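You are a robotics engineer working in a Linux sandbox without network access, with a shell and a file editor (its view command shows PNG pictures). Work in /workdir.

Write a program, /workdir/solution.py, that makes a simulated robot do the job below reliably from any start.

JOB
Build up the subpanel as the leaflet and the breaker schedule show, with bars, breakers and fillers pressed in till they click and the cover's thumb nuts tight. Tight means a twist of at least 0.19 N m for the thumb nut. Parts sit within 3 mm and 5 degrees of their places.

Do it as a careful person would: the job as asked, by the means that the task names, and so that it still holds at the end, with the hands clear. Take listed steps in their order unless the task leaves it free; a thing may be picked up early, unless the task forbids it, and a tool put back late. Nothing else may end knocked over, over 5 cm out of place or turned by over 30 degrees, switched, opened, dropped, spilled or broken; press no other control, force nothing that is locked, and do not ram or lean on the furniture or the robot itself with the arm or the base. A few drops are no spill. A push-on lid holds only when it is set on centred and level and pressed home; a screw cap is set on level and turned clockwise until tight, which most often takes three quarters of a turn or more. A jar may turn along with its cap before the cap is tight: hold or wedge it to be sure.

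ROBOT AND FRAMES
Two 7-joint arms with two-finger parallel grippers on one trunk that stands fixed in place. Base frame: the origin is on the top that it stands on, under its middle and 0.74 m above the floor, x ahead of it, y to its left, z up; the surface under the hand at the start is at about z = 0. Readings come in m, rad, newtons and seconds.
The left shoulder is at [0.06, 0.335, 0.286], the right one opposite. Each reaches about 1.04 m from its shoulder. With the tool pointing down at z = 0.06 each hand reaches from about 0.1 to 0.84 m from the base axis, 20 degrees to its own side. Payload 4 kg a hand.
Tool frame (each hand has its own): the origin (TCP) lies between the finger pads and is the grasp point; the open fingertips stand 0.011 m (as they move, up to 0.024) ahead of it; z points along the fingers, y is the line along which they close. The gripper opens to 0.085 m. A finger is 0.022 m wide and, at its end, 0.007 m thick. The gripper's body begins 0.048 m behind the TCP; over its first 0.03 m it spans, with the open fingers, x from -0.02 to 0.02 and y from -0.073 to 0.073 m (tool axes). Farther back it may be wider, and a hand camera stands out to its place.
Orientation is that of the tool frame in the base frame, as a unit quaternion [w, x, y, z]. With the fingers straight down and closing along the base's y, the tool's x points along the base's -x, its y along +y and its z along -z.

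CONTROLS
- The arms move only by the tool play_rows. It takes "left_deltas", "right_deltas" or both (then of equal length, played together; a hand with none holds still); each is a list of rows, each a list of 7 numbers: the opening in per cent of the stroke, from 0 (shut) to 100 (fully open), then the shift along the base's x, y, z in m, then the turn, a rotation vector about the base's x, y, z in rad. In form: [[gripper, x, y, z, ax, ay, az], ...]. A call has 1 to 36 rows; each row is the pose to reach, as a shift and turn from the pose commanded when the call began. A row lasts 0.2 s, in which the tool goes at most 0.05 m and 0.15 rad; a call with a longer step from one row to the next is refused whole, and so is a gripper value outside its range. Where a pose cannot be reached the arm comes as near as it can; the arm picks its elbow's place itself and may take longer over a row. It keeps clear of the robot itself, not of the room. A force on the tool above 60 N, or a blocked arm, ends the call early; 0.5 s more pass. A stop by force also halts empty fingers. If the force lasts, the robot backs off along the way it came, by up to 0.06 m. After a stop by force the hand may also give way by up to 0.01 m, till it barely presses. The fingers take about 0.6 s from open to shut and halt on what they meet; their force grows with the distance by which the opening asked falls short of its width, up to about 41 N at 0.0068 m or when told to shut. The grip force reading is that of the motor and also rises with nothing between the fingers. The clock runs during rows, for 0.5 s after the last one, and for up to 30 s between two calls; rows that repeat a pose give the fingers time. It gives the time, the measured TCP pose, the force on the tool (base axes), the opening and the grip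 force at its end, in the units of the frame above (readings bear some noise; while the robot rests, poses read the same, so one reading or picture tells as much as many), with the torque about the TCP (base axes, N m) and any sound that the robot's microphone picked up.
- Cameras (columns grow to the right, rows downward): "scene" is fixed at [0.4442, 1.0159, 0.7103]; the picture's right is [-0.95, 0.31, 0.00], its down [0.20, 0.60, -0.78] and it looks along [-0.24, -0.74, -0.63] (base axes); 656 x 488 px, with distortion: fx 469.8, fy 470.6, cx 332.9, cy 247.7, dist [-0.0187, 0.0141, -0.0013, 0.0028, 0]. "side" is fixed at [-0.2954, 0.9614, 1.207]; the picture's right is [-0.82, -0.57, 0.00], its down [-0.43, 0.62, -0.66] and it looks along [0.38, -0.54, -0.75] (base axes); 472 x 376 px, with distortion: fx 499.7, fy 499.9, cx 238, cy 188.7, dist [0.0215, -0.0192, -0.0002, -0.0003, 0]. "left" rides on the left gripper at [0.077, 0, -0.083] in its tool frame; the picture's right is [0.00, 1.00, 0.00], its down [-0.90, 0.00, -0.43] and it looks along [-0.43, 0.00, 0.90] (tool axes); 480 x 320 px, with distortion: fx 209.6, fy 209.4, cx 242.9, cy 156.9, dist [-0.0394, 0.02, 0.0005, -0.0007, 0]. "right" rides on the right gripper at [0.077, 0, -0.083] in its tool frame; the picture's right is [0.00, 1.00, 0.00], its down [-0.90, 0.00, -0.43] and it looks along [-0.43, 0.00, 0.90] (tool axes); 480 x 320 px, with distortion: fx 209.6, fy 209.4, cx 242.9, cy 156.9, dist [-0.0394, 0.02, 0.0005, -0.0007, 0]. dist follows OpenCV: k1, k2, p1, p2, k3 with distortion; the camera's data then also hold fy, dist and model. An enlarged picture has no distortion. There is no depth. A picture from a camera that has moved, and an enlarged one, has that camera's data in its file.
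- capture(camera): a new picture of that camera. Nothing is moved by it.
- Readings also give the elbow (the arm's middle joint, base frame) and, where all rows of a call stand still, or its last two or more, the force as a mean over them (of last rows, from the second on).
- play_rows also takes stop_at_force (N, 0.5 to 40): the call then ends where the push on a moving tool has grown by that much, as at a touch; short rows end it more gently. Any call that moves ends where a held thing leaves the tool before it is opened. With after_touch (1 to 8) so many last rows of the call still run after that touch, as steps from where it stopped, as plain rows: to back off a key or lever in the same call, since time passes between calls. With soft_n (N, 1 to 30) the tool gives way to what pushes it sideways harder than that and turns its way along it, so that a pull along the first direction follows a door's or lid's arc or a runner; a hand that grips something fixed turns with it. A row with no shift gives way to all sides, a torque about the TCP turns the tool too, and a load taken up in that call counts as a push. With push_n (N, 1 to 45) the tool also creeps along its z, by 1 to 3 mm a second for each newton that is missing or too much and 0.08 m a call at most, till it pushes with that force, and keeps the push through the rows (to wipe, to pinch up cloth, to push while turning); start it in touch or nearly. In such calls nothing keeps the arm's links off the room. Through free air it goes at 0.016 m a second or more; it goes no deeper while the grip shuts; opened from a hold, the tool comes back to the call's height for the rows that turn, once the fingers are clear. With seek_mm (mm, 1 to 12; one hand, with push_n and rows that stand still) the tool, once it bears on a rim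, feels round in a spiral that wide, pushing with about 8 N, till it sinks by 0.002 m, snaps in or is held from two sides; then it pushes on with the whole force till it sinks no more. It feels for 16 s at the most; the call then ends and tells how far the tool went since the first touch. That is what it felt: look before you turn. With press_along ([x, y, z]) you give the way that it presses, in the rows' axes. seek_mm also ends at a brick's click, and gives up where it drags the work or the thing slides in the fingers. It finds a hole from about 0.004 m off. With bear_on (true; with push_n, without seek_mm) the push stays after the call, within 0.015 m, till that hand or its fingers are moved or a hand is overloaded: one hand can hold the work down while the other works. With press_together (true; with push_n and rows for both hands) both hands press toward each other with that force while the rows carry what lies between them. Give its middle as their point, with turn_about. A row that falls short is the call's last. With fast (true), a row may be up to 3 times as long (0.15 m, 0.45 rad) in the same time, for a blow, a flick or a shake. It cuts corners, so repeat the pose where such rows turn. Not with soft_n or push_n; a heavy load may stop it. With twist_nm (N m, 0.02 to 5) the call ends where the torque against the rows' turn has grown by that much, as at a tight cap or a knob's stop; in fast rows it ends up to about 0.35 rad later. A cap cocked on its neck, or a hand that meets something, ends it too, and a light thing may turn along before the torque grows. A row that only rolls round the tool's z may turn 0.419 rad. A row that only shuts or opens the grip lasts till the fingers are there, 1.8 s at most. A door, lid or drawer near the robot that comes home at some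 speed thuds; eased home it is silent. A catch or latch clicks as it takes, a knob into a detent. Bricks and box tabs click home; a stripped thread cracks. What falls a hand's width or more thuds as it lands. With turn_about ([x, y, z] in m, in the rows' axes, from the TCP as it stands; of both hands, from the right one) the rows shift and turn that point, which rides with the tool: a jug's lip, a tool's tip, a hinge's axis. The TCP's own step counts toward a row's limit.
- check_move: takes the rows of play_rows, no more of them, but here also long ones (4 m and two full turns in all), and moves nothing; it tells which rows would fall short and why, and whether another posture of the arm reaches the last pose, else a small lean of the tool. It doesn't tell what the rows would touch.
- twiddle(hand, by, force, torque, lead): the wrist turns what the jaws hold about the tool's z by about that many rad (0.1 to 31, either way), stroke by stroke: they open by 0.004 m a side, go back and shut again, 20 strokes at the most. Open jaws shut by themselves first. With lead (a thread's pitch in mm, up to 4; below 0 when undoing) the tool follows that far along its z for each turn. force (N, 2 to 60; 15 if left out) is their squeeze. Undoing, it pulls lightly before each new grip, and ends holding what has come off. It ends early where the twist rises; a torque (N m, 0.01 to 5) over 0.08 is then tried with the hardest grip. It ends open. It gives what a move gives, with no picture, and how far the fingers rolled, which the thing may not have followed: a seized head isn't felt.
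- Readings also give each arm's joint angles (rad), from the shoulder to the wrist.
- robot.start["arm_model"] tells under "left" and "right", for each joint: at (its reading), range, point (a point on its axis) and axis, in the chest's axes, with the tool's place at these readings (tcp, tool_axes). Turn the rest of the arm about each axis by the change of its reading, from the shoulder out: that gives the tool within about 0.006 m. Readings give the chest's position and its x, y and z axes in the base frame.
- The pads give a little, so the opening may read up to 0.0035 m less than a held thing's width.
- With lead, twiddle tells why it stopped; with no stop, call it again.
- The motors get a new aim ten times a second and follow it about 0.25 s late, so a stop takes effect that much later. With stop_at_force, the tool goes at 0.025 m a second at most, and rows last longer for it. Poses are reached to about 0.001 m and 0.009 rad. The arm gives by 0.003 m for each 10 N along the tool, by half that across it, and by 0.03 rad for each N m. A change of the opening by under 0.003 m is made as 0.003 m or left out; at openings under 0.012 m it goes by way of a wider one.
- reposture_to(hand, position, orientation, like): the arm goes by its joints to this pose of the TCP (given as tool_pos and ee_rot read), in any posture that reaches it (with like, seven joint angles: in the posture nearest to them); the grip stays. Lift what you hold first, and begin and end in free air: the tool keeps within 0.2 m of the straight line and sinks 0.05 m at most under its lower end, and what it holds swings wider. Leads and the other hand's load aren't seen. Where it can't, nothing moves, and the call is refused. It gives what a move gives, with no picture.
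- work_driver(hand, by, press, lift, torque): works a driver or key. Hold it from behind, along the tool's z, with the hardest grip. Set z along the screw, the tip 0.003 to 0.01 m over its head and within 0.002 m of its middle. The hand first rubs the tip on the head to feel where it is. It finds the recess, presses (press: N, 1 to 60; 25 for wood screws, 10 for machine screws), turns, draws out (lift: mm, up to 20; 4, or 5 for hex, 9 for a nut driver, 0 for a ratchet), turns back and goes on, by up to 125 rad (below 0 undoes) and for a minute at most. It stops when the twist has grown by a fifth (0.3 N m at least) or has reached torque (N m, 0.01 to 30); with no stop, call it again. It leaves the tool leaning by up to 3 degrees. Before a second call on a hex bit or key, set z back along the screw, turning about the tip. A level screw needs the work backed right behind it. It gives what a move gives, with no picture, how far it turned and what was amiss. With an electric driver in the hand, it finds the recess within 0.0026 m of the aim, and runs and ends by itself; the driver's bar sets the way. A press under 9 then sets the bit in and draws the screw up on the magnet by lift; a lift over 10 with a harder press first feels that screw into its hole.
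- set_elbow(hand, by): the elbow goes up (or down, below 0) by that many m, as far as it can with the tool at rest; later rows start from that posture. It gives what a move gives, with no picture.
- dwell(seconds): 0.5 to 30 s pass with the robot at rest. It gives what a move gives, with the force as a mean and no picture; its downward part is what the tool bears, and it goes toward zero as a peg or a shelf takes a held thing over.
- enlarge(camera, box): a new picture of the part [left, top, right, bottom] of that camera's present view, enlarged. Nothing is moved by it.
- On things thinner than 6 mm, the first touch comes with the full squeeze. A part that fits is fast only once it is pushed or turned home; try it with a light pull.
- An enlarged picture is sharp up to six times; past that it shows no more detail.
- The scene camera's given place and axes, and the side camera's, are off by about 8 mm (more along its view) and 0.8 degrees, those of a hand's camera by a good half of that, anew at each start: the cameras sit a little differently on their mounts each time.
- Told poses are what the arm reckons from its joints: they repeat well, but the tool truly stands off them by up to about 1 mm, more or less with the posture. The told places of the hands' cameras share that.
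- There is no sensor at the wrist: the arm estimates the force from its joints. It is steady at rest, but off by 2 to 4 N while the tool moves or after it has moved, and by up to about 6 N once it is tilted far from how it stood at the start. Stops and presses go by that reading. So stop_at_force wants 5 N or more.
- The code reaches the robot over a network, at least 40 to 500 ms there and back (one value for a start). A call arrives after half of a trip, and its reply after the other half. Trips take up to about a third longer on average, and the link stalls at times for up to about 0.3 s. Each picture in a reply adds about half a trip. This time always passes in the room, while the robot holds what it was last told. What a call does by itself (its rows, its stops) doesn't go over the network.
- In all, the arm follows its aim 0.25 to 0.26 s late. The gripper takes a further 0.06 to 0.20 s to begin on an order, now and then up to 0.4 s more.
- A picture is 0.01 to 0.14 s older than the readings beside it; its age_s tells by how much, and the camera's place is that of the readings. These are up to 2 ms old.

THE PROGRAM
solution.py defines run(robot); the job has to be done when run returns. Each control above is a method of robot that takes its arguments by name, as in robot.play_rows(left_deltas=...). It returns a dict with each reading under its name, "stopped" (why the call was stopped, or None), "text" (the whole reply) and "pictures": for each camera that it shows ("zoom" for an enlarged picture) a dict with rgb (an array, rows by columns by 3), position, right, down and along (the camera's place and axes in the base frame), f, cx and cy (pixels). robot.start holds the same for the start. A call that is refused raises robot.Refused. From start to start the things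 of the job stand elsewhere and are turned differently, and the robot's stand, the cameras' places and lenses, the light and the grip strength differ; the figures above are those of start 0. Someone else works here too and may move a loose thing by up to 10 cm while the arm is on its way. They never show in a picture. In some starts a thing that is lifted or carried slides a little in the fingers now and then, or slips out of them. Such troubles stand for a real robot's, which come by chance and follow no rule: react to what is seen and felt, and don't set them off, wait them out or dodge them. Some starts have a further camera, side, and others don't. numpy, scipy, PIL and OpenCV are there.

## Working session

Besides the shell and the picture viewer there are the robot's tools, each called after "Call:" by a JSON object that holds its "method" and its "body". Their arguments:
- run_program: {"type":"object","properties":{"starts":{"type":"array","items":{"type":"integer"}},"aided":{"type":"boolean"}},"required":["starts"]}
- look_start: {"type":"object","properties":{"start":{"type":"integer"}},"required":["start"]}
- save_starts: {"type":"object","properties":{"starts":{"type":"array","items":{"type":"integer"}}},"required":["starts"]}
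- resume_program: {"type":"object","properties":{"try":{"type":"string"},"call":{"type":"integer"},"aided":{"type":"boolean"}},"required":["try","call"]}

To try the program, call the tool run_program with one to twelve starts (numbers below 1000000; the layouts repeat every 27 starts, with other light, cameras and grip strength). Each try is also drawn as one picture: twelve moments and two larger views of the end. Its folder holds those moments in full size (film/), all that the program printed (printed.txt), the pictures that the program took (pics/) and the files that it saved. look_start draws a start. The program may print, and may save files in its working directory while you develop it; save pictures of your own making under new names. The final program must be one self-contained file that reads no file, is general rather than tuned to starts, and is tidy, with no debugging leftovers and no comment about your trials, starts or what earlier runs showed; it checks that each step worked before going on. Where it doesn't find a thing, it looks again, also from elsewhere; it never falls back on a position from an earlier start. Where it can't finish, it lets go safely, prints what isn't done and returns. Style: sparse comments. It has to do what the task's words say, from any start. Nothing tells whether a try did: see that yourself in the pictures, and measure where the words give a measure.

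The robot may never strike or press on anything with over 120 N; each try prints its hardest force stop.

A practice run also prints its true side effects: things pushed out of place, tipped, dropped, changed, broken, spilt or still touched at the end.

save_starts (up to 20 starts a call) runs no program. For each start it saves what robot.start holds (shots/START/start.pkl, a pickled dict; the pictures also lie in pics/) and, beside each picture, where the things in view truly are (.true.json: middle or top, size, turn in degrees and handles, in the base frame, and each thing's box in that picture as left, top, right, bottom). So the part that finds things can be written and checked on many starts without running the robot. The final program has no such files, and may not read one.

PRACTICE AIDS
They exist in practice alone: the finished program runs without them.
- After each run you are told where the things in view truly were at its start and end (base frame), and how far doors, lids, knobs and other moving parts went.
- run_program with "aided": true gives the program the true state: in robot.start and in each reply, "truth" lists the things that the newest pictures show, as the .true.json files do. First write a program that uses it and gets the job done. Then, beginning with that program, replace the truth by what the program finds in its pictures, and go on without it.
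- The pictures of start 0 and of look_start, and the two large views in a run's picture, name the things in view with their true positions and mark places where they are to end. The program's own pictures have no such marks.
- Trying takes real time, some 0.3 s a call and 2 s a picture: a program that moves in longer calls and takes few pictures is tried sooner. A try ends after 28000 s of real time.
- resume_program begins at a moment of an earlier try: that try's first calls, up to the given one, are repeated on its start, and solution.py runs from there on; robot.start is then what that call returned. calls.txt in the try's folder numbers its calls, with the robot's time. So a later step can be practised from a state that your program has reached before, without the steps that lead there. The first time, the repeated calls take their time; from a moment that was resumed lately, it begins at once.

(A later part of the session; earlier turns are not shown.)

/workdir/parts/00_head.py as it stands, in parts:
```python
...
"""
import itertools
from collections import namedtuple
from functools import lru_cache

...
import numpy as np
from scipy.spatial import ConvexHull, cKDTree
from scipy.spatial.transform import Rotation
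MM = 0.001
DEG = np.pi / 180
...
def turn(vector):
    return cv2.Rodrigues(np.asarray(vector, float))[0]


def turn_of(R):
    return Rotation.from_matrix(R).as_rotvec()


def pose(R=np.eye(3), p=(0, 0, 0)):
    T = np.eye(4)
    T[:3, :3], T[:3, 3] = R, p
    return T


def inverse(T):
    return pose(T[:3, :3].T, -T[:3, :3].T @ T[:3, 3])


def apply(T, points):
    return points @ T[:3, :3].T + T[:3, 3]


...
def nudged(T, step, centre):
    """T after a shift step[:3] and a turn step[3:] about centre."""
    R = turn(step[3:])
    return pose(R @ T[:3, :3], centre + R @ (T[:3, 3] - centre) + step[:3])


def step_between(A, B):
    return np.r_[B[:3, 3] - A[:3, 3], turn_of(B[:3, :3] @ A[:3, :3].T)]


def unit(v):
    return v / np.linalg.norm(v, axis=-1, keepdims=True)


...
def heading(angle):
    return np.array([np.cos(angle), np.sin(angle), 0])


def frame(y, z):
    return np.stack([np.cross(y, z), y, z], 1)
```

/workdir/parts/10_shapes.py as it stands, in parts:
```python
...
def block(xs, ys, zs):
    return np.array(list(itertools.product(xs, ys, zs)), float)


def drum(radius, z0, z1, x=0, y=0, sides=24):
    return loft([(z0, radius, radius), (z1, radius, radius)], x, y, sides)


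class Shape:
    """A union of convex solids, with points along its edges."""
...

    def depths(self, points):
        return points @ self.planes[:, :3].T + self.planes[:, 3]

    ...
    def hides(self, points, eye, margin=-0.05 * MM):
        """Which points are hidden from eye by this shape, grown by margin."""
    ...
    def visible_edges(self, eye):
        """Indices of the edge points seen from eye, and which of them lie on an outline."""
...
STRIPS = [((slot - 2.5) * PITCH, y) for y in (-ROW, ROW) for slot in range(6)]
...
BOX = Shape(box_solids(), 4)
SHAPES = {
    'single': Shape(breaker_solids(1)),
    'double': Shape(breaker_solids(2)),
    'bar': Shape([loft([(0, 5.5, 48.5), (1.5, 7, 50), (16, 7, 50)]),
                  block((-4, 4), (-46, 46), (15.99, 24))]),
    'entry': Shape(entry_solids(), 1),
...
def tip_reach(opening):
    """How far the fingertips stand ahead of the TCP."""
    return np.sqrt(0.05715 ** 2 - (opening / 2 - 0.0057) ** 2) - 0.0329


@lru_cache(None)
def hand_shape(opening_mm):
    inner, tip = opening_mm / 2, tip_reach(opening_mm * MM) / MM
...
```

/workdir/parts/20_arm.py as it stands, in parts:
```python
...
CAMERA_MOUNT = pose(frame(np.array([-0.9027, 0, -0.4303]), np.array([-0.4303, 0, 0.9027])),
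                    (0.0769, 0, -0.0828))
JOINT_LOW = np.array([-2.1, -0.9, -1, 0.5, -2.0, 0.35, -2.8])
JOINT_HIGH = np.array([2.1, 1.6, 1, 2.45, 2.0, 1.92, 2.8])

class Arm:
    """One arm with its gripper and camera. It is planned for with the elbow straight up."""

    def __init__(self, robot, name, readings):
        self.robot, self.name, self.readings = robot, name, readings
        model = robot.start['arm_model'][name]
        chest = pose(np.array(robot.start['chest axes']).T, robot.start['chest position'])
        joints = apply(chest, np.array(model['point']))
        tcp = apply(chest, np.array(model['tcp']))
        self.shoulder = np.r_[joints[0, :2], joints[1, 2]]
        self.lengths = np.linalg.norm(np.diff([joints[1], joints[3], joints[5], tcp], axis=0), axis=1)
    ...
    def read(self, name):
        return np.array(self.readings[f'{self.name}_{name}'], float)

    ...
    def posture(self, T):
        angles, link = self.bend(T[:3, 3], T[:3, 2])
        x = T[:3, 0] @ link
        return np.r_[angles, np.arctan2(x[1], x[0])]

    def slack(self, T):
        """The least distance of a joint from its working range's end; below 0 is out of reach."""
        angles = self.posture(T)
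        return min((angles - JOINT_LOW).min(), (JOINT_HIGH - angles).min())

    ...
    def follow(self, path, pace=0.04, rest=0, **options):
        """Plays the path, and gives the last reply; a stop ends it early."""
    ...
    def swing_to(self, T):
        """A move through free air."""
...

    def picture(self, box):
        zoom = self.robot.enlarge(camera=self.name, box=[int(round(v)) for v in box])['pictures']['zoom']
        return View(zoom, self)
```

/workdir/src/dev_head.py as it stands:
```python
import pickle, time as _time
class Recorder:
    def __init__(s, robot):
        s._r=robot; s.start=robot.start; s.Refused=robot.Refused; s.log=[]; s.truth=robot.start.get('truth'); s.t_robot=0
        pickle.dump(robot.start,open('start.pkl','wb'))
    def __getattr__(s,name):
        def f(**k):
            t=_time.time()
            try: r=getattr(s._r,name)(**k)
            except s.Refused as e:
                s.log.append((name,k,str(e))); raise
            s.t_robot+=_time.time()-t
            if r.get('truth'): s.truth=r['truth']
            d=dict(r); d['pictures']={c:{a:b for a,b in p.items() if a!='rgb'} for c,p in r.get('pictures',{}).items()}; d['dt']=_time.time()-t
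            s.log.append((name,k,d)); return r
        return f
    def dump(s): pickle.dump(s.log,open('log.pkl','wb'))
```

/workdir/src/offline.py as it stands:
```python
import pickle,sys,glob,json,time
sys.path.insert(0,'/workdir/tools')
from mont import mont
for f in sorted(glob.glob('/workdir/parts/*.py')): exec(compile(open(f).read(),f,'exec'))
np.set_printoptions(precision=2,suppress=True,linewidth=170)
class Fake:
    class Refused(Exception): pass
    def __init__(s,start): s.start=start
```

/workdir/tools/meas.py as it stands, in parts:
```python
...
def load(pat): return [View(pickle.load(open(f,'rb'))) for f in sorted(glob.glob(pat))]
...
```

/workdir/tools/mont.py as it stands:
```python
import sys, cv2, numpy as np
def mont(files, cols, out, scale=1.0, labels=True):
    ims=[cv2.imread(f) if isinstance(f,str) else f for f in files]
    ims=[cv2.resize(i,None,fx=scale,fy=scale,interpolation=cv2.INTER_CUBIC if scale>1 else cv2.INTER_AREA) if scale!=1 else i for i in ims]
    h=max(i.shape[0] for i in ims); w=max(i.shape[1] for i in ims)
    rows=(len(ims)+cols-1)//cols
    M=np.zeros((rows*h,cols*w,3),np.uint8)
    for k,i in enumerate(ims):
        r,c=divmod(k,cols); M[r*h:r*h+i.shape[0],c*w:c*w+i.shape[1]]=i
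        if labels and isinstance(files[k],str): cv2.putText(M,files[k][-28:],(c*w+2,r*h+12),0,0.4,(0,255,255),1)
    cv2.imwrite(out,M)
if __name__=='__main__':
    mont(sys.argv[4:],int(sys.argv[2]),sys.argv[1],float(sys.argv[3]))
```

View /workdir/v/a.png

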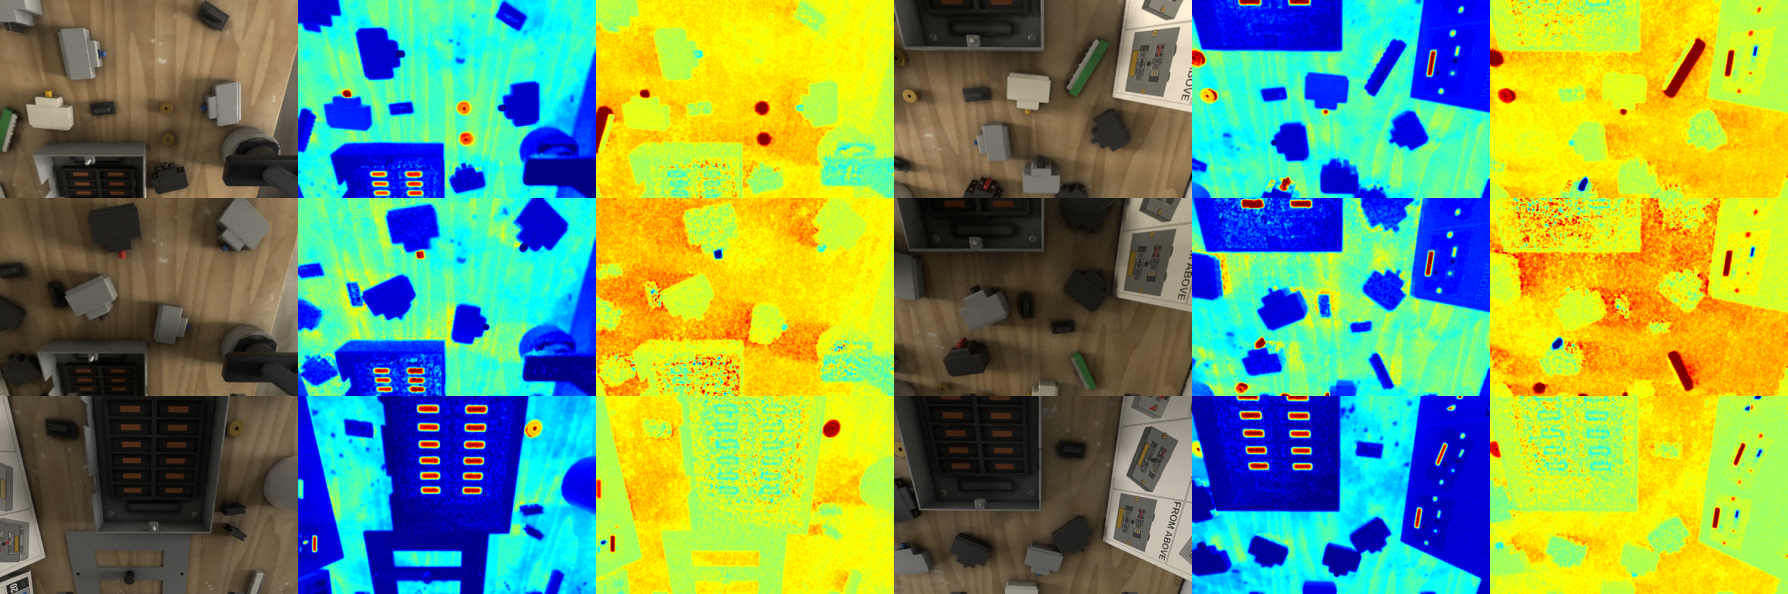

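```bash
cd /workdir; cat > parts/15_view.py <<'E'
# ---------------------------------------------------------------- pictures

def ramp(value, low, high):
    return np.clip((value - low) / (high - low), 0, 1)


def sample(image, uv):
    uv = uv.astype(np.float32)
    if uv.size == 0:
        return np.zeros(uv.shape[:-1] + image.shape[2:])
    values = cv2.remap(image, uv.reshape(len(uv), -1, 2), None, cv2.INTER_LINEAR, None, cv2.BORDER_REPLICATE)
    return values.reshape(uv.shape[:-1] + image.shape[2:])


class View:
    """An enlarged picture of a hand camera. Warmth, the log of red over blue, tells wood from parts."""

    def __init__(self, picture, arm):
        self.arm, self.tool, self.opening = arm, arm.tool, arm.opening
        u, _, v = np.linalg.svd(np.stack([picture[axis] for axis in ('right', 'down', 'along')], 1))
        self.told = pose(u @ v, picture['position'])
        self.focal, self.middle = picture['f'], np.array([picture['cx'], picture['cy']])
        rgb = picture['rgb'].astype(np.float32)
        self.size = np.array(rgb.shape[1::-1])
        self.colour = cv2.GaussianBlur(rgb, (0, 0), 1)
        red, green, blue = np.log(self.colour + 3).transpose(2, 0, 1)
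        self.warmth, self.greenness = red - blue, green - (red + blue) / 2
        tint = np.log((rgb[..., :1] + 10) / (rgb[..., 2:] + 10))
        self.edge_image = cv2.GaussianBlur(np.dstack([16 * np.sqrt(rgb + 4), 60 * tint]), (0, 0), 0.8)

    @property
    def camera(self):
        return self.told @ self.arm.camera_error

    @cached_property
    def foreground(self):
        warmth, greenness = self.warmth - self.arm.wood[0], self.greenness - self.arm.wood[1]
        return np.maximum.reduce([ramp(-warmth, 0.13, 0.27), ramp(warmth, 0.28, 0.42),
                                  ramp(np.abs(greenness), 0.1, 0.16)]).astype(np.float32)

    def project(self, points):
        local = apply(inverse(self.camera), points)
        return self.middle + self.focal * local[..., :2] / np.maximum(local[..., 2:], 0.005)

    def shows(self, points, border=3):
        uv = self.project(points)
        return ((uv > border) & (uv < self.size - border - 1)).all(-1)

    def on_plane(self, image, grid, height, outside):
        """The image as it lies on the level plane at that height."""
        lens = np.array([[self.focal, 0, self.middle[0]], [0, self.focal, self.middle[1]], [0, 0, 1]])
        cells = np.array([[0, CELL, grid.low[0]], [CELL, 0, grid.low[1]], [0, 0, height], [0, 0, 1]])
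        matrix = lens @ inverse(self.camera)[:3] @ cells
        return cv2.warpPerspective(image, matrix, grid.shape[::-1], None, cv2.INTER_LINEAR | cv2.WARP_INVERSE_MAP,
                                   cv2.BORDER_CONSTANT, outside)

    def open_edges(self, shape, T, blockers=()):
        """Indices of the shape's edge points in plain sight, and which of them lie on an outline."""
        eye = self.camera[:3, 3]
        seen, outline = shape.visible_edges(apply(inverse(T), eye))
        keep = self.shows(apply(T, shape.points[seen]))
        for other, place in [(finger_shape(round(self.opening / MM)), self.tool), *blockers]:
            local = inverse(place)
            points = apply(local @ T, shape.points[seen[keep]])
            keep[keep] = ~other.hides(points, apply(local, eye), 0.7 * MM)
        return seen[keep], outline[keep]

    def normals(self, points, tangents):
        uv = self.project(points)
        along = unit(self.project(points + 0.1 * MM * tangents) - uv + 1e-9)
        return uv, along[:, ::-1] * (1, -1)

    def nearest_edges(self, uv, normals, radius):
        """How far along each normal the picture's best edge lies, and how strong it is."""
        steps = np.arange(-radius - 1, radius + 1.01, 0.5)
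        line, across = uv[:, None] + steps[:, None] * normals[:, None], normals[:, None, ::-1] * (1, -1)
        profile = np.mean([sample(self.edge_image, line + k * across) for k in (-1.5, 0, 1.5)], 0)
        slope = np.linalg.norm(profile[:, 2:] - profile[:, :-2], axis=2)
        before, here, after, steps = slope[:, :-2], slope[:, 1:-1], slope[:, 2:], steps[2:-2]
        merit = np.where((here >= before) & (here > after), here * np.exp(-(steps / radius) ** 2), 0)
        best = np.arange(len(uv)), merit.argmax(1)
        curve = np.minimum(before[best] - 2 * here[best] + after[best], -1e-6)
        offsets = steps[best[1]] + np.clip(0.25 * (before[best] - after[best]) / curve, -0.5, 0.5)
        return offsets, np.where(merit[best] > 0, here[best], 0)


Fit = namedtuple('Fit', 'pose support information')


def fit(shape, T, views, spread, search, axes=np.eye(3), blockers=()):
    """Moves the shape from T onto the pictures' edges.

    spread tells how far T may be off along and about the axes, search how far away edges are looked for.
    """
    basis = np.kron(np.eye(2), axes)
    prior = basis @ np.diag(np.asarray(spread, float) ** -2) @ basis.T
    first, support, information = T @ pose(p=shape.centre), 0.0, prior
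    for k, share in enumerate((1, 0.7, 0.45, 0.25, 0.12, 0.05, 0.05)):
        if k in (0, 3):
            seen = [(view, *view.open_edges(shape, T, blockers)) for view in views]
            seen = [entry for entry in seen if len(entry[1]) > 5]
        if not seen:
            break
        centre, terms = apply(T, shape.centre), []
        for view, indices, outline in seen:
            points = apply(T, shape.points[indices])
            uv, normals = view.normals(points, shape.tangents[indices] @ T[:3, :3].T)
            local = apply(inverse(view.camera), points)
            radius = max(2, round(share * search * view.focal / local[:, 2].mean()))
            offsets, strength = view.nearest_edges(uv, normals, radius)
            rate = np.c_[normals, -(normals * local[:, :2]).sum(1) / local[:, 2]] * view.focal / local[:, 2:]
            rate = rate @ view.camera[:3, :3].T
            weight = ramp(strength, 2.5, 10) * np.where(outline, 1, 0.6)
            terms.append(np.c_[rate, np.cross(points - centre, rate), offsets, weight,
                               np.full(len(uv), 0.3 * radius), strength])
        terms = np.vstack(terms)
        rates, (offsets, weight, scale, strength) = terms[:, :6], terms[:, 6:].T
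        drift, step = step_between(first, T @ pose(p=shape.centre)), np.zeros(6)
        for _ in range(5):
            weighted = rates.T * weight / (1 + ((offsets - rates @ step) / scale) ** 2)
            information = weighted @ rates + prior
            step = np.linalg.solve(information, weighted @ offsets - prior @ drift)
        T = nudged(T, step, centre)
        support = np.mean((np.abs(offsets - rates @ step) < 1) & (strength > 3))
    return Fit(T, support, information)


def outline_match(shape, T, views):
    """Near 1 where the shape's outline parts foreground from wood; wood inside it counts against it."""
    terms = []
    for view in views:
        indices, outline = view.open_edges(shape, T)
        indices, eye = indices[outline], view.camera[:3, 3]
        points = apply(T, shape.points[indices])
        out = unit(np.cross(shape.tangents[indices] @ T[:3, :3].T, points - eye))
        out *= np.sign((out * ((shape.n1 + shape.n2)[indices] @ T[:3, :3].T)).sum(1))[:, None]
        beyond = points + 2.5 * MM * out
        far = eye + 1.5 * (beyond - eye)
        free = ~shape.hides(apply(inverse(T), far), apply(inverse(T), eye))
        inside, outside = (sample(view.foreground, view.project(p[free])) for p in (points - 2 * MM * out, beyond))
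        terms.append(inside * (1 - outside) - (1 - inside))
    terms = np.concatenate(terms + [[]])
    return terms.sum() / (len(terms) + 5)


def tone(views, points, normal):
    """Median brightness, warmth and greenness of a patch, the last two against the wood's."""
    values = []
    for view in views:
        facing = unit(view.camera[:3, 3] - points) @ normal > 0.2
        uv = view.project(points[facing & view.shows(points)])
        values.append(np.c_[np.log(sample(view.colour, uv).mean(-1) + 1) - view.arm.wood[2],
                            sample(view.warmth, uv) - view.arm.wood[0], sample(view.greenness, uv) - view.arm.wood[1]])
    values = np.vstack(values)
    return np.median(values, 0) if len(values) else np.full(3, np.nan)


def wood_tone(views):
    pixels = np.vstack([np.dstack([view.warmth, view.greenness, np.log(view.colour.mean(2) + 1)])[::4, ::4]
                        .reshape(-1, 3) for view in views])
    return np.median(pixels[pixels[:, 0] > np.percentile(pixels[:, 0], 8) + 0.3], 0)
E
python3 - <<'E'
s=open('/workdir/parts/00_head.py').read()
s=s.replace('from functools import lru_cache','from functools import cached_property, lru_cache').replace('import itertools\n','import copy\nimport itertools\n')
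open('/workdir/parts/00_head.py','w').write(s)
s=open('/workdir/parts/10_shapes.py').read()
i=s.index('@lru_cache(None)\ndef hand_shape')
s=s[:i]+'''def finger_solids(opening_mm):
    inner, tip = opening_mm / 2, tip_reach(opening_mm * MM) / MM
    crank_y, crank_z = np.interp(opening_mm, (0, 85), (56, 63)), np.interp(opening_mm, (0, 85), (-62, -86))
    solids = []
    for s in (-1, 1):
        knuckle = block((-13.5, 13.5), s * (inner + np.array([19, 31])), (tip - 56, tip - 44.5))
        crank = block((-17, 17), (s * (crank_y - 6), s * (crank_y + 7)), (crank_z - 7, crank_z + 5))
        root = block((-13.5, 13.5), (s * inner, s * (inner + 14)), (tip - 50, tip - 37.5))
        solids += [block((-11, 11), (s * inner, s * (inner + 7)), (tip - 37.5, tip)),
                   block((-7.5, 7.5), (s * (inner + 7), s * (inner + 13)), (tip - 40, tip - 6.5)),
                   np.vstack([root, knuckle]), np.vstack([knuckle, crank]),
                   np.vstack([root, block((-19.5, 19.5), (s * 6, s * 20), (-82, -72))])]
    return solids


@lru_cache(None)
def finger_shape(opening_mm):
    return Shape(finger_solids(opening_mm), 50)


@lru_cache(None)
def hand_shape(opening_mm):
    palm = np.vstack([block((-12, 12), (-22, 22), [-48]), block((-20, 20), (-42, 42), (-80, -100))])
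    camera = np.vstack([block([66], (-15, 15), [-96]), block((86, 97), (-15, 15), [-88]),
                        block((38, 97), (-15, 15), [-122])])
    return Shape([palm, camera, drum(39, -310, -100, sides=10), block((-53, -28), (-20, 20), (-118, -83)),
                  block((30, 80), (-46, 46), (-166, -140))] + finger_solids(opening_mm), 6)
'''
s=s.replace('''    def depths(self, points):''','''    def joined(self, other, T):
        """This shape with another one fixed to it at T."""
        both, R = copy.copy(self), T[:3, :3]
        normals = other.planes[:, :3] @ R.T
        both.planes = np.vstack([self.planes, np.c_[normals, other.planes[:, 3] - normals @ T[:3, 3]]])
        both.first = np.r_[self.first, other.first + len(self.planes)]
        both.solids = self.solids + [apply(T, solid) for solid in other.solids]
        both.points = np.vstack([self.points, apply(T, other.points)])
        both.sharp = np.r_[self.sharp, other.sharp]
        for name in ('tangents', 'n1', 'n2'):
            setattr(both, name, np.vstack([getattr(self, name), getattr(other, name) @ R.T]))
        return both

    def depths(self, points):''')
open('/workdir/parts/10_shapes.py','w').write(s)
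E
cat > parts/16_find.py <<'E'
# ---------------------------------------------------------------- finding things

CELL = 0.002
ON_TABLE = (0.02, 0.02, 0.0004, 0.003, 0.003, 0.5)
COUNTS = {'cover': 1, 'double': 2, 'single': 6, 'bar': 2, 'entry': 2, 'filler': 2, 'nut': 2}


class Grid:
    """Square cells on the table; rows run along x and columns along y."""

    def __init__(self, low, high):
        self.low = np.array(low[:2], float)
        self.shape = tuple(int(n) for n in np.round((np.array(high[:2]) - self.low) / CELL) + 1)

    def cells(self, points):
        return tuple(np.clip(np.round((points[..., :2] - self.low) / CELL).astype(int), 0,
                             np.array(self.shape) - 1).T)

    def point(self, row, column):
        return np.r_[self.low + CELL * np.array([row, column]), 0]

    def paint(self, image, solids, value):
        for solid in solids:
            outline = cv2.convexHull(np.round(16 * (solid[:, 1::-1] - self.low[::-1]) / CELL).astype(np.int32))
            cv2.fillConvexPoly(image, outline, float(value), shift=4)
        return image

    def solid_up_to(self, views, height):
        """Where no view sees wood through a pillar of that height."""
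        solid = np.ones(self.shape, np.float32)
        for view, z in itertools.product(views, np.linspace(0, height, int(height / 0.012) + 2)):
            solid = np.minimum(solid, view.on_plane(view.foreground, self, z, 1))
        return solid


TABLE = Grid((-0.14, -1.2), (0.8, 0.8))
Rest = namedtuple('Rest', 'kind up height')
USUAL_RESTS = [Rest('cover', Z, 0.002), Rest('double', X, 0.048), Rest('double', Z, 0.043),
               Rest('single', X, 0.023), Rest('single', Z, 0.043), Rest('bar', X, 0.01), Rest('bar', Z, 0.014),
               Rest('entry', Z, 0.03), Rest('filler', Z, 0.007), Rest('nut', Z, 0.012)]


def resting(kind, up, place=(0, 0), yaw=0.0):
    """The pose of a part on the table with its own direction up pointing upward and its middle over place."""
    R = turn(yaw * Z) @ frame(unit(Y - up * up[1]) if abs(up[1]) < 0.9 else Z, up).T
    shape = SHAPES[kind]
    return pose(R, np.r_[np.asarray(place)[:2] - (R @ shape.centre)[:2], -(shape.corners @ R[2]).min()])


def best_matches(image, templates, least):
    """(score, row, column, template number) of the places where a template fits best."""
    scores = np.array([cv2.filter2D(image, -1, template) for template in templates])
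    best = scores.max(0)
    peaks = np.argwhere((best > least) & (best == cv2.dilate(best, np.ones((11, 11)))))
    return sorted(((best[r, c], r, c, scores[:, r, c].argmax()) for r, c in peaks), reverse=True)


def stencil(solids, reach, rim):
    """Weights that count a cover of the solids' footprint for a match and a cover of its rim against it."""
    half = CELL * (int(reach / CELL) + rim + 2)
    grid = Grid((-half, -half), (half, half))
    mask = grid.paint(np.zeros(grid.shape, np.float32), solids, 1)
    inner = cv2.erode(mask, cv2.getStructuringElement(cv2.MORPH_CROSS, (3, 3)))
    ring = cv2.dilate(mask, cv2.getStructuringElement(cv2.MORPH_ELLIPSE, (2 * rim + 1,) * 2)) - mask
    return inner / inner.sum() - ring / ring.sum()


def find_box(views):
    """The box is known by its twelve copper strips."""
    copper = np.max([view.on_plane(ramp(view.warmth - view.arm.wood[0], 0.1, 0.3).astype(np.float32),
                                   TABLE, 0.015, 0) for view in views], 0)
    strips = [block((x - 5, x + 5), (y - 16, y + 16), [0]) * MM for x, y in STRIPS]
    yaws = np.arange(-180, 0, 4) * DEG
    stencils = [stencil([strip @ turn(yaw * Z).T for strip in strips], 0.1, 14) for yaw in yaws]
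    fits = []
    for _, row, column, k in best_matches(copper, stencils, 0.2)[:2]:
        for yaw in (yaws[k], yaws[k] + np.pi):
            T = pose(turn(yaw * Z), TABLE.point(row, column))
            single = [fit(BOX, T, [view], ON_TABLE, 0.008) for view in views if view.shows(T[:3, 3], 40)]
            fits += single
    return max(fits, key=lambda found: found.support, default=None)


def is_brass(T, views):
    ring = np.array([0.008 * heading(a) for a in np.arange(12) * 30 * DEG]) + 0.0075 * (Z + T[2, :3])
    _, warmth, greenness = tone(views, apply(T, ring), Z)
    return warmth > 0.15 and greenness > 0.04


def find_parts(views, rests, grid, taken=()):
    """(score, kind, pose) of the things that match a rest, best first and clear of each other and of taken."""
    blank = grid.paint(np.zeros(grid.shape, np.float32), [apply(T, shape.corners) for shape, T in taken], 1)
    found = []
    for kind, up, height in rests:
        shape = SHAPES[kind]
        yaws = np.arange(0, 1 if kind == 'nut' else 180 if abs(up[2]) == 1 else 360, 4 if kind == 'cover' else 10) * DEG
        stencils = []
        for yaw in yaws:
            solids = [apply(resting(kind, up, yaw=yaw), solid) for solid in shape.solids]
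            stencils.append(stencil([s for s in solids if s[:, 2].max() > height], shape.radius, 3))
        matches = [m for m in best_matches(grid.solid_up_to(views, height), stencils, 0.45) if not blank[m[1:3]]]
        for _, row, column, k in matches[:2 * COUNTS[kind] + 8]:
            place = grid.point(row, column)
            near = [view for view in views if view.shows(place, -40 if kind == 'cover' else 10)]
            for yaw in (yaws[k], yaws[k] + np.pi)[:1 + (kind == 'cover')]:
                T, support, _ = fit(shape, resting(kind, up, place, yaw), near, ON_TABLE, 0.005)
                if near and (kind != 'nut' or is_brass(T, near)):
                    found.append((outline_match(shape, T, near) + 0.3 * support, kind, T))
    chosen = []
    for score, kind, T in sorted(found, key=lambda entry: -entry[0]):
        footprint = grid.paint(np.zeros_like(blank), [apply(T, solid) for solid in SHAPES[kind].solids], 1)
        if score > 0.3 and (footprint * blank).sum() < 0.25 * footprint.sum():
            chosen.append((score, kind, T))
            blank = np.maximum(blank, footprint)
    return chosen
E
cat >> src/offline.py <<'E'
class FakeArm:
    def __init__(s,name): s.name=name; s.camera_error=np.eye(4)
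def load_views(d,arms=None,name='views.pkl'):
    arms=arms or {n:FakeArm(n) for n in('left','right')}; V=[]
    for p in pickle.load(open(f'{d}/{name}','rb')):
        a=arms[p['hand']]; a.tool,a.opening=p['tool'],p['opening']; v=View(p,a); v.rgb=p['rgb']; v.d=p; V.append(v)
    for a in arms.values():
        if not hasattr(a,'wood'): a.wood=wood_tone([v for v in V if v.arm is a][:18])
    return V,arms
def draw(v,items,scale=2,gamma=0.7):
    im=cv2.resize((255*(v.rgb[...,::-1]/255.)**gamma).astype(np.uint8),None,fx=scale,fy=scale,interpolation=cv2.INTER_CUBIC)
    for it in items:
        sh,T=it[:2]; k,o=v.open_edges(sh,T,it[2] if len(it)>2 else ())
        for u in v.project(apply(T,sh.points[k])):
            q=np.round((u+.5)*scale-.5).astype(int); im[q[1]:q[1]+1+(scale>2),q[0]:q[0]+1+(scale>2)]=(255,0,255)
    return im
def yaw_of(T): return np.degrees(np.arctan2(-T[0,1],T[1,1]))
KIND={'cable entry':'entry','subpanel cover':'cover','double breaker':'double','single breaker':'single','neutral bar':'bar','ground bar':'bar','filler plate':'filler','thumb nut':'nut'}
E
cat > src/t1.py <<'E'
exec(open('/workdir/src/offline.py').read())
for d in sys.argv[1:]:
    V,arms=load_views(d); print(d,[a.wood for a in arms.values()])
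    truth=pickle.load(open(d+'/start.pkl','rb'))['truth']
    t=time.time(); b=find_box(V); print('box',b.pose[:3,3]*1000,yaw_of(b.pose),b.support,time.time()-t)
    t=time.time(); F=find_parts(V,USUAL_RESTS,TABLE,[(BOX,b.pose)]); print(time.time()-t)
    for sc,k,T in F:
        c=apply(T,SHAPES[k].centre); m=min(truth,key=lambda q:np.linalg.norm(np.array(q['centre'])-c))
        print('%.2f %-7s'%(sc,k),c*1000,'|',m['name'],((c-m['centre'])*1000).round(1),round(yaw_of(T)-m['yaw']))
    cv2.imwrite('v/a.png',np.vstack([TABLE.solid_up_to(V,h)*255 for h in(0.002,0.023)]))
E
python3 src/t1.py runs/009_start0
```

```text
runs/009_start0 [array([0.55, 0.08, 4.22], dtype=float32), array([0.56, 0.08, 4.61], dtype=float32)]
box [315.47 119.66   3.43] -90.10394590078751 0.885929648241206 4.393702030181885
31.31081748008728
0.94 bar     [117.64 216.15   8.06] | neutral bar [-1.4  1.2  1.1] -180
0.92 filler  [  99.41 -238.97   13.29] | filler plate [-1.6 -1.   1.3] 0
0.84 single  [398.76 -83.55  14.07] | single breaker [1.8 2.5 2.1] -1
0.78 cover   [379.97 378.05  17.35] | subpanel cover [2.  0.  1.3] 0
0.68 nut     [168.66 -24.17   7.85] | thumb nut [ 0.7  0.8 -0.1] 122
0.66 single  [ 502.99 -318.72   12.81] | single breaker [3.  0.3 0.8] 0
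0.60 single  [ 70.53 -94.33  12.92] | single breaker [-1.5  1.7  0.9] -1
0.59 single  [ 317.03 -182.41   14.66] | single breaker [ 0.  -1.4  2.7] 0
0.57 entry   [230.37 799.23  15.98] | cable entry [-129.6  238.2   -1. ] 149
0.57 single  [ 557.16 -160.06   12.36] | single breaker [3.2 0.9 0.4] 0
0.57 bar     [273.19 787.1   11.59] | cable entry [-86.8 226.1  -5.4] 149
0.55 bar     [356.01 786.99  11.46] | cable entry [ -4.  226.   -5.5] 149
0.55 double  [ 422.01 -247.34   26.28] | double breaker [1.  1.7 1.3] 1
0.54 single  [566.05 759.26  35.39] | cable entry [206.  198.3  18.4] 59
0.46 bar     [503.26 -42.01  11.85] | ground bar [ 2.3 -2.   4.8] 3
0.45 single  [164.54  65.16  13.34] | single breaker [1.5 2.2 1.3] 0
0.43 single  [572.69 121.31  35.77] | ground bar [ 71.7 161.3  28.8] -150
0.34 bar     [573.75 280.05   7.5 ] | subpanel cover [195.8 -97.9  -8.5] 6
0.32 filler  [486.55 699.05  11.34] | cable entry [126.6 138.1  -5.7] 157[ WARN:0@37.386] global loadsave.cpp:1063 imwrite_ Unsupported depth image for selected encoder is fallbacked to CV_8U.
```

View /workdir/v/a.png

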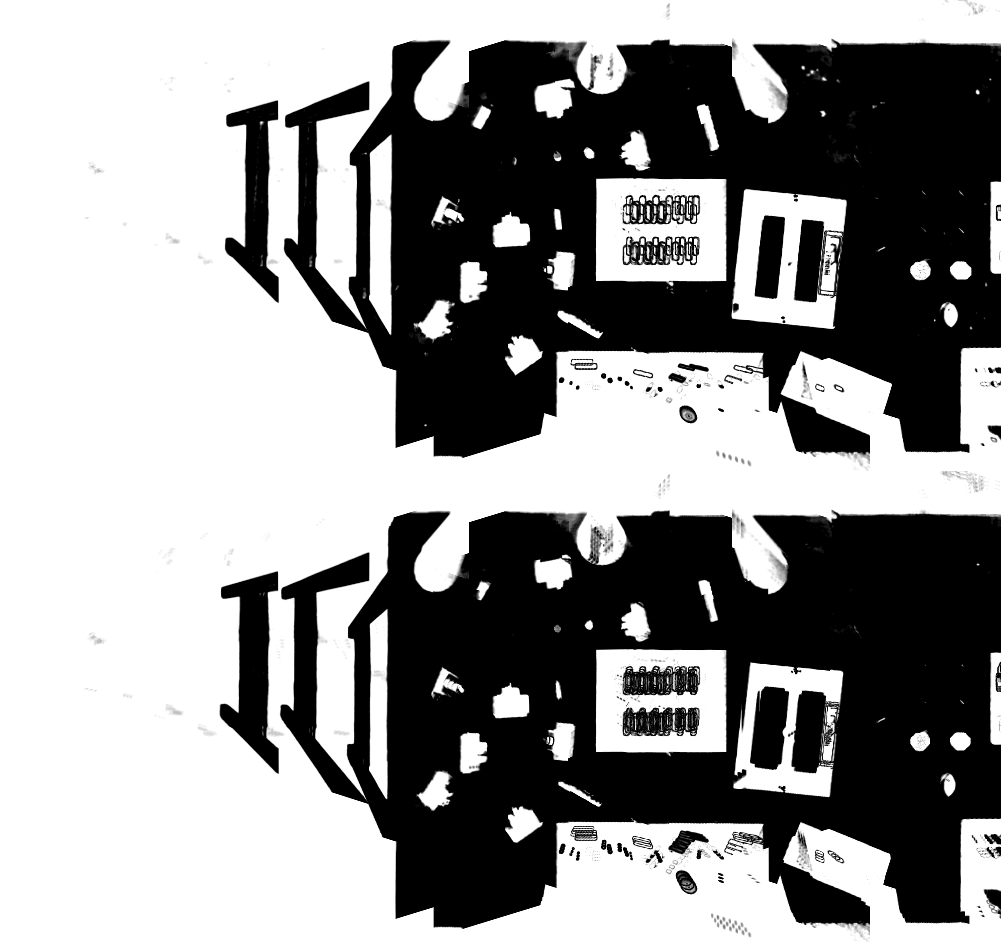

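```bash
cd /workdir; python3 - <<'E'
exec(open('src/offline.py').read())
V,arms=load_views('runs/009_start0'); ims=[]
for k in(1,8,12,15):
    v=V[k]; ims+=[(255*(v.rgb[...,::-1]/255.)**0.6).astype(np.uint8),cv2.applyColorMap(np.clip(v.warmth*200,0,255).astype(np.uint8),cv2.COLORMAP_JET),cv2.cvtColor((v.foreground*255).astype(np.uint8),8)]
mont(ims,3,'v/a.png',1)
E
```

```text
(no output)
```

View /workdir/v/a.png

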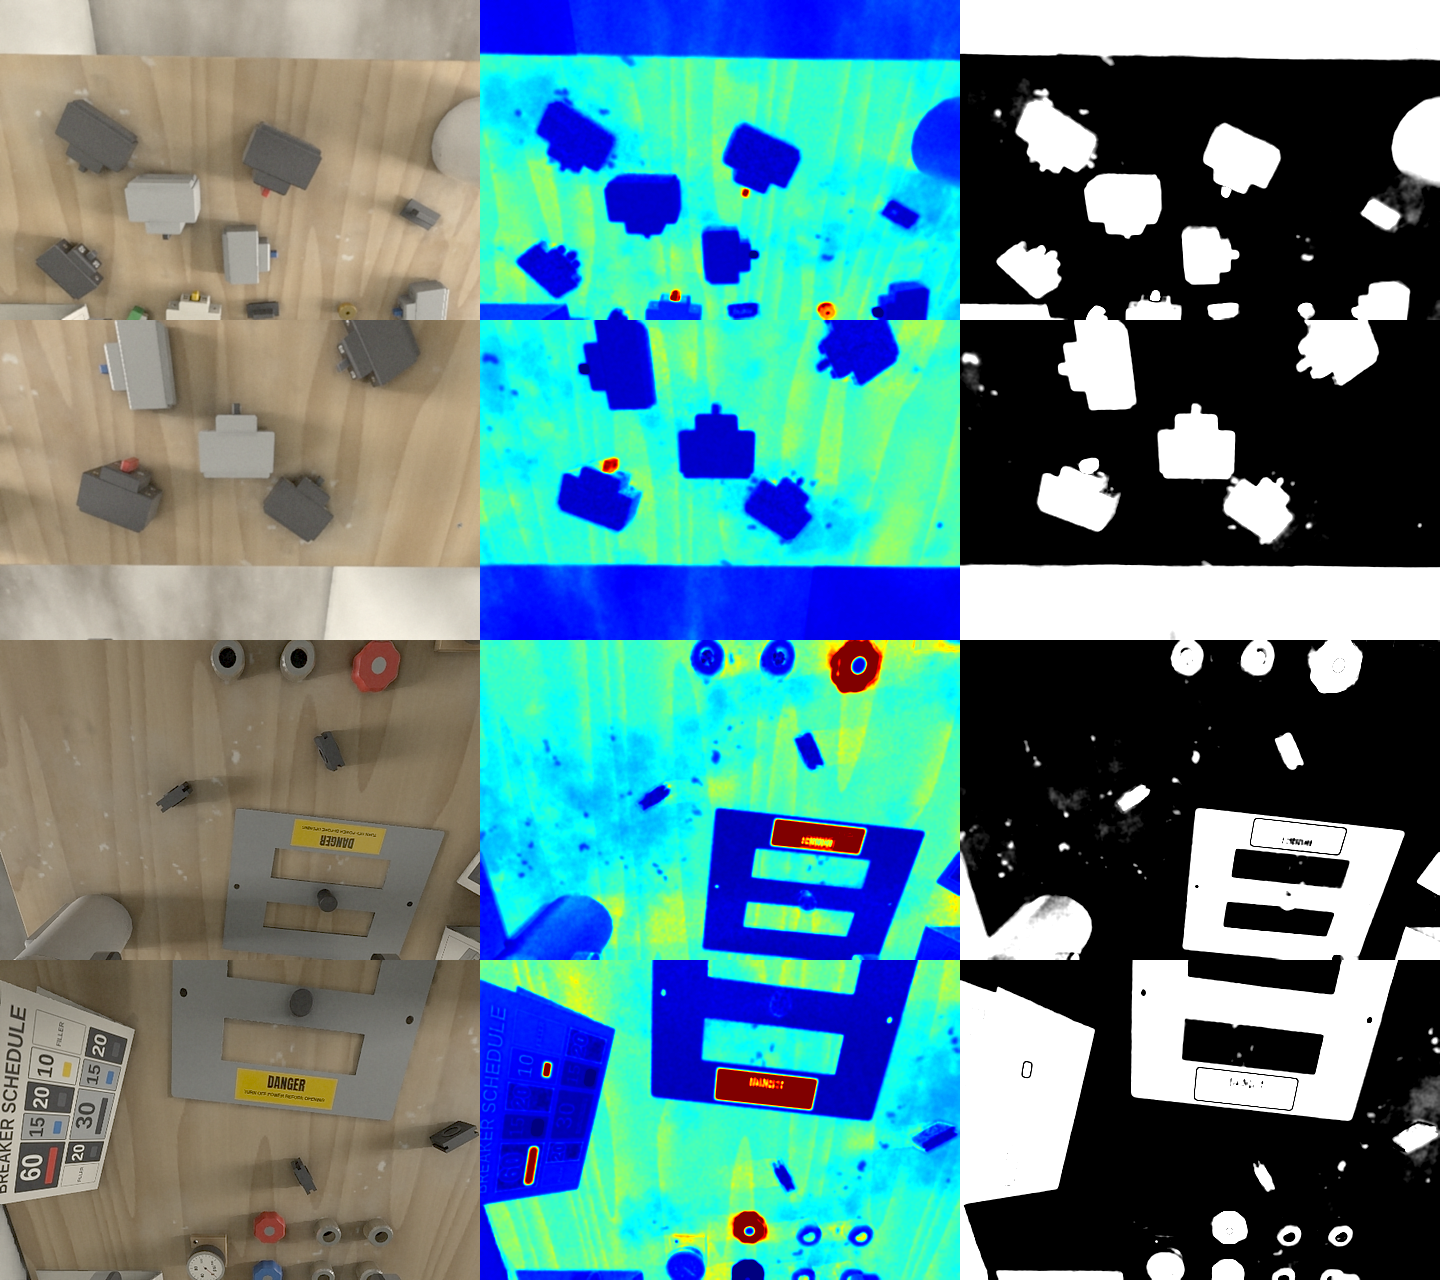

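```bash
cd /workdir; python3 - <<'E'
s=open('parts/20_arm.py').read()
s=s.replace("JOINT_LOW =","WIDE = (90, 0, 390, 200)\nAIM = CAMERA_MOUNT[:3, :3] @ unit(np.array([0, -0.27, 1]))\nJOINT_LOW =")
s=s.replace('''

class Arm:''','''

def tool_axes(yaw, tilt=0.0, toward=0.0):
    """Fingers down with the camera on the side yaw, then leant by tilt with the wrist toward that heading."""
    return turn(tilt * heading(toward + np.pi / 2)) @ frame(heading(yaw - np.pi / 2), -Z)


def viewpoint(target, R, distance):
    return pose(R, target - R @ (CAMERA_MOUNT[:3, 3] + distance * AIM))


class Arm:''',1)
s=s.replace('''    def picture(self, box):''','''    def picture(self, box=WIDE):''')
open('parts/20_arm.py','w').write(s)
s=open('parts/15_view.py').read()
s=s.replace('''        return np.maximum.reduce([ramp(-warmth, 0.13, 0.27), ramp(warmth, 0.28, 0.42),
                                  ramp(np.abs(greenness), 0.1, 0.16)]).astype(np.float32)
''','''        dark = ramp(self.arm.wood[2] - np.log(self.colour.mean(2) + 1), 0.3, 0.8)
        mask = np.maximum.reduce([ramp(0.1 * dark - warmth, 0.14, 0.26), ramp(warmth, 0.28, 0.42),
                                  ramp(np.abs(greenness), 0.1, 0.16)]).astype(np.float32)
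        return cv2.morphologyEx(mask, cv2.MORPH_CLOSE, np.ones((4, 4)), anchor=(2, 2))
'''.replace("np.ones((4, 4)), anchor=(2, 2)","np.ones((3, 3))"))
open('parts/15_view.py','w').write(s)
E
cat > parts/25_calib.py <<'E'
def is_aloft(T):
    """Whether the open hand is clear of all that can stand on the table, unseen."""
    points = apply(T, hand_shape(85).corners)
    x, y, z = points.T
    by_robot = np.hypot(x[:, None] - (0, 0.06, 0.06), y[:, None] - (0, 0.335, -0.335)).min()
    return z.min() > 0.14 and (x < np.where(z > 0.3, 0.58, 0.52)).all() and by_robot > 0.11


def calibration_poses(arm, box):
    target = apply(box, BOX.centre)
    leans = [(0, 0)] + list(itertools.product(np.array([18, 32, 46]) * DEG, np.arange(0, 360, 30) * DEG))
    options = [viewpoint(target, tool_axes(yaw * DEG, *lean), distance)
               for lean in leans for yaw in range(0, 360, 30) for distance in (0.31, 0.4)]
    options = [T for T in options if arm.slack(T) > 0.2 and is_aloft(T)]
    chosen = options[:1]
    while options and len(chosen) < 6:
        chosen.append(max(options, key=lambda T: min(
            3 * np.linalg.norm(T[:3, 2] - C[:3, 2]) + np.linalg.norm(T[:3, 0] - C[:3, 0]) for C in chosen)))
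    return sorted(chosen, key=lambda T: arm.posture(T)[6])


def calibrate(arm, views, box):
    """Sets the error of the arm's camera mount from views of the box, and gives the box's pose."""
    spread = (0.01, 0.01, 0.01, 0.02, 0.02, 0.02)
    for search in (0.01, 0.004):
        sightings = []
        for view in views:
            found = fit(BOX, box, [view], spread, search)
            if found.support > 0.5:
                noise = np.linalg.inv(found.information) + np.diag(np.repeat([0.4 * MM, 0.07 * DEG], 3) ** 2)
                sightings.append((view.told, inverse(view.camera) @ found.pose,
                                  np.linalg.cholesky(np.linalg.inv(noise)).T))

        def unpack(x, box=box):
            return pose(turn(x[3:6]), x[:3]), nudged(box, x[6:], box[:3, 3])

        def misfit(x):
            error, place = unpack(x)
            terms = [weight @ step_between(place, told @ error @ seen) for told, seen, weight in sightings]
            return np.concatenate(terms + [x[:6] / np.repeat([0.01, 0.02], 3), x[6:] / spread,
                                           place[:2, 2] / 0.002])

        arm.camera_error, box = unpack(least_squares(misfit, np.zeros(12), x_scale=0.001, loss='soft_l1').x)
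    return box, len(sightings)
E
sed -i 's/^from scipy.spatial import ConvexHull, cKDTree/from scipy.optimize import least_squares\nfrom scipy.spatial import ConvexHull/' parts/00_head.py
cat > src/e4.py <<'E'
_View=View
class View(_View):
    def __init__(s,z,a):
        _View.__init__(s,z,a); s.d=dict(z,hand=a.name,tool=a.tool,opening=a.opening)
def run(robot):
    robot=Recorder(robot); rd={k:v for k,v in robot.start.items() if k.startswith(('left_','right_'))}
    L,R=Arm(robot,'left',rd),Arm(robot,'right',rd); views=[]
    np.set_printoptions(precision=2,suppress=True)
    def go(A,T):
        if not A.swing_to(T): print('FAIL',A.name,T[:3,3],round(A.slack(T),2),A.joints)
    def park(A): go(A,pose(tool_axes(np.pi*0),A.shoulder*(1,1,0)+0.36*heading(A.side*85*DEG)+0.33*Z))
    for A in(L,R):
        T=A.tool; T[0,3]=min(T[0,3],0.43); T[2,3]=0.33; A.follow([T])
    park(L)
    for A,ys in((R,np.arange(-0.1,-1,-0.2)),(L,np.arange(0.1,0.8,0.2))):
        mine=[]
        def shot(x,y,yaw):
            p=np.array([max(x,0.06+np.sqrt(max(0,0.28**2-(y-A.shoulder[1])**2))),y,0.33])
            d=p-A.shoulder; r=np.hypot(*d[:2]); p[:2]=A.shoulder[:2]+d[:2]*min(1,0.56/r)
            go(A,pose(tool_axes(yaw),p)); mine.append(A.picture())
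        used=[]
        for y in ys:
            shot(0.15,y,-A.side*90*DEG); used.append(y); A.wood=wood_tone(mine[:1])
            if mine[-1].foreground[-60:].mean()>0.93: break
        for y in used[::-1]: shot(0.43,y,A.side*90*DEG)
        A.wood=wood_tone(mine); views+=mine
        if A is R: park(R)
    pickle.dump([v.d for v in views],open('views.pkl','wb'))
    b=find_box(views); cal=[]; out={}
    for A in(L,R):
        mine=[]
        for T in calibration_poses(A,b.pose): go(A,T); mine.append(A.picture())
        box,n=calibrate(A,mine,b.pose); cal+=mine; out[A.name]=(A.camera_error,box)
        print(A.name[0],len(mine),n,box[:3,3]*1000,round(np.degrees(turn_of(box[:3,:3]))[2],2),np.degrees(box[:2,2]))
        if A is L: park(L)
    pickle.dump([v.d for v in cal],open('cal.pkl','wb')); pickle.dump(out,open('out.pkl','wb')); robot.dump()
E
cat parts/*.py src/dev_head.py src/e4.py > solution.py
```

```text
(no output)
```

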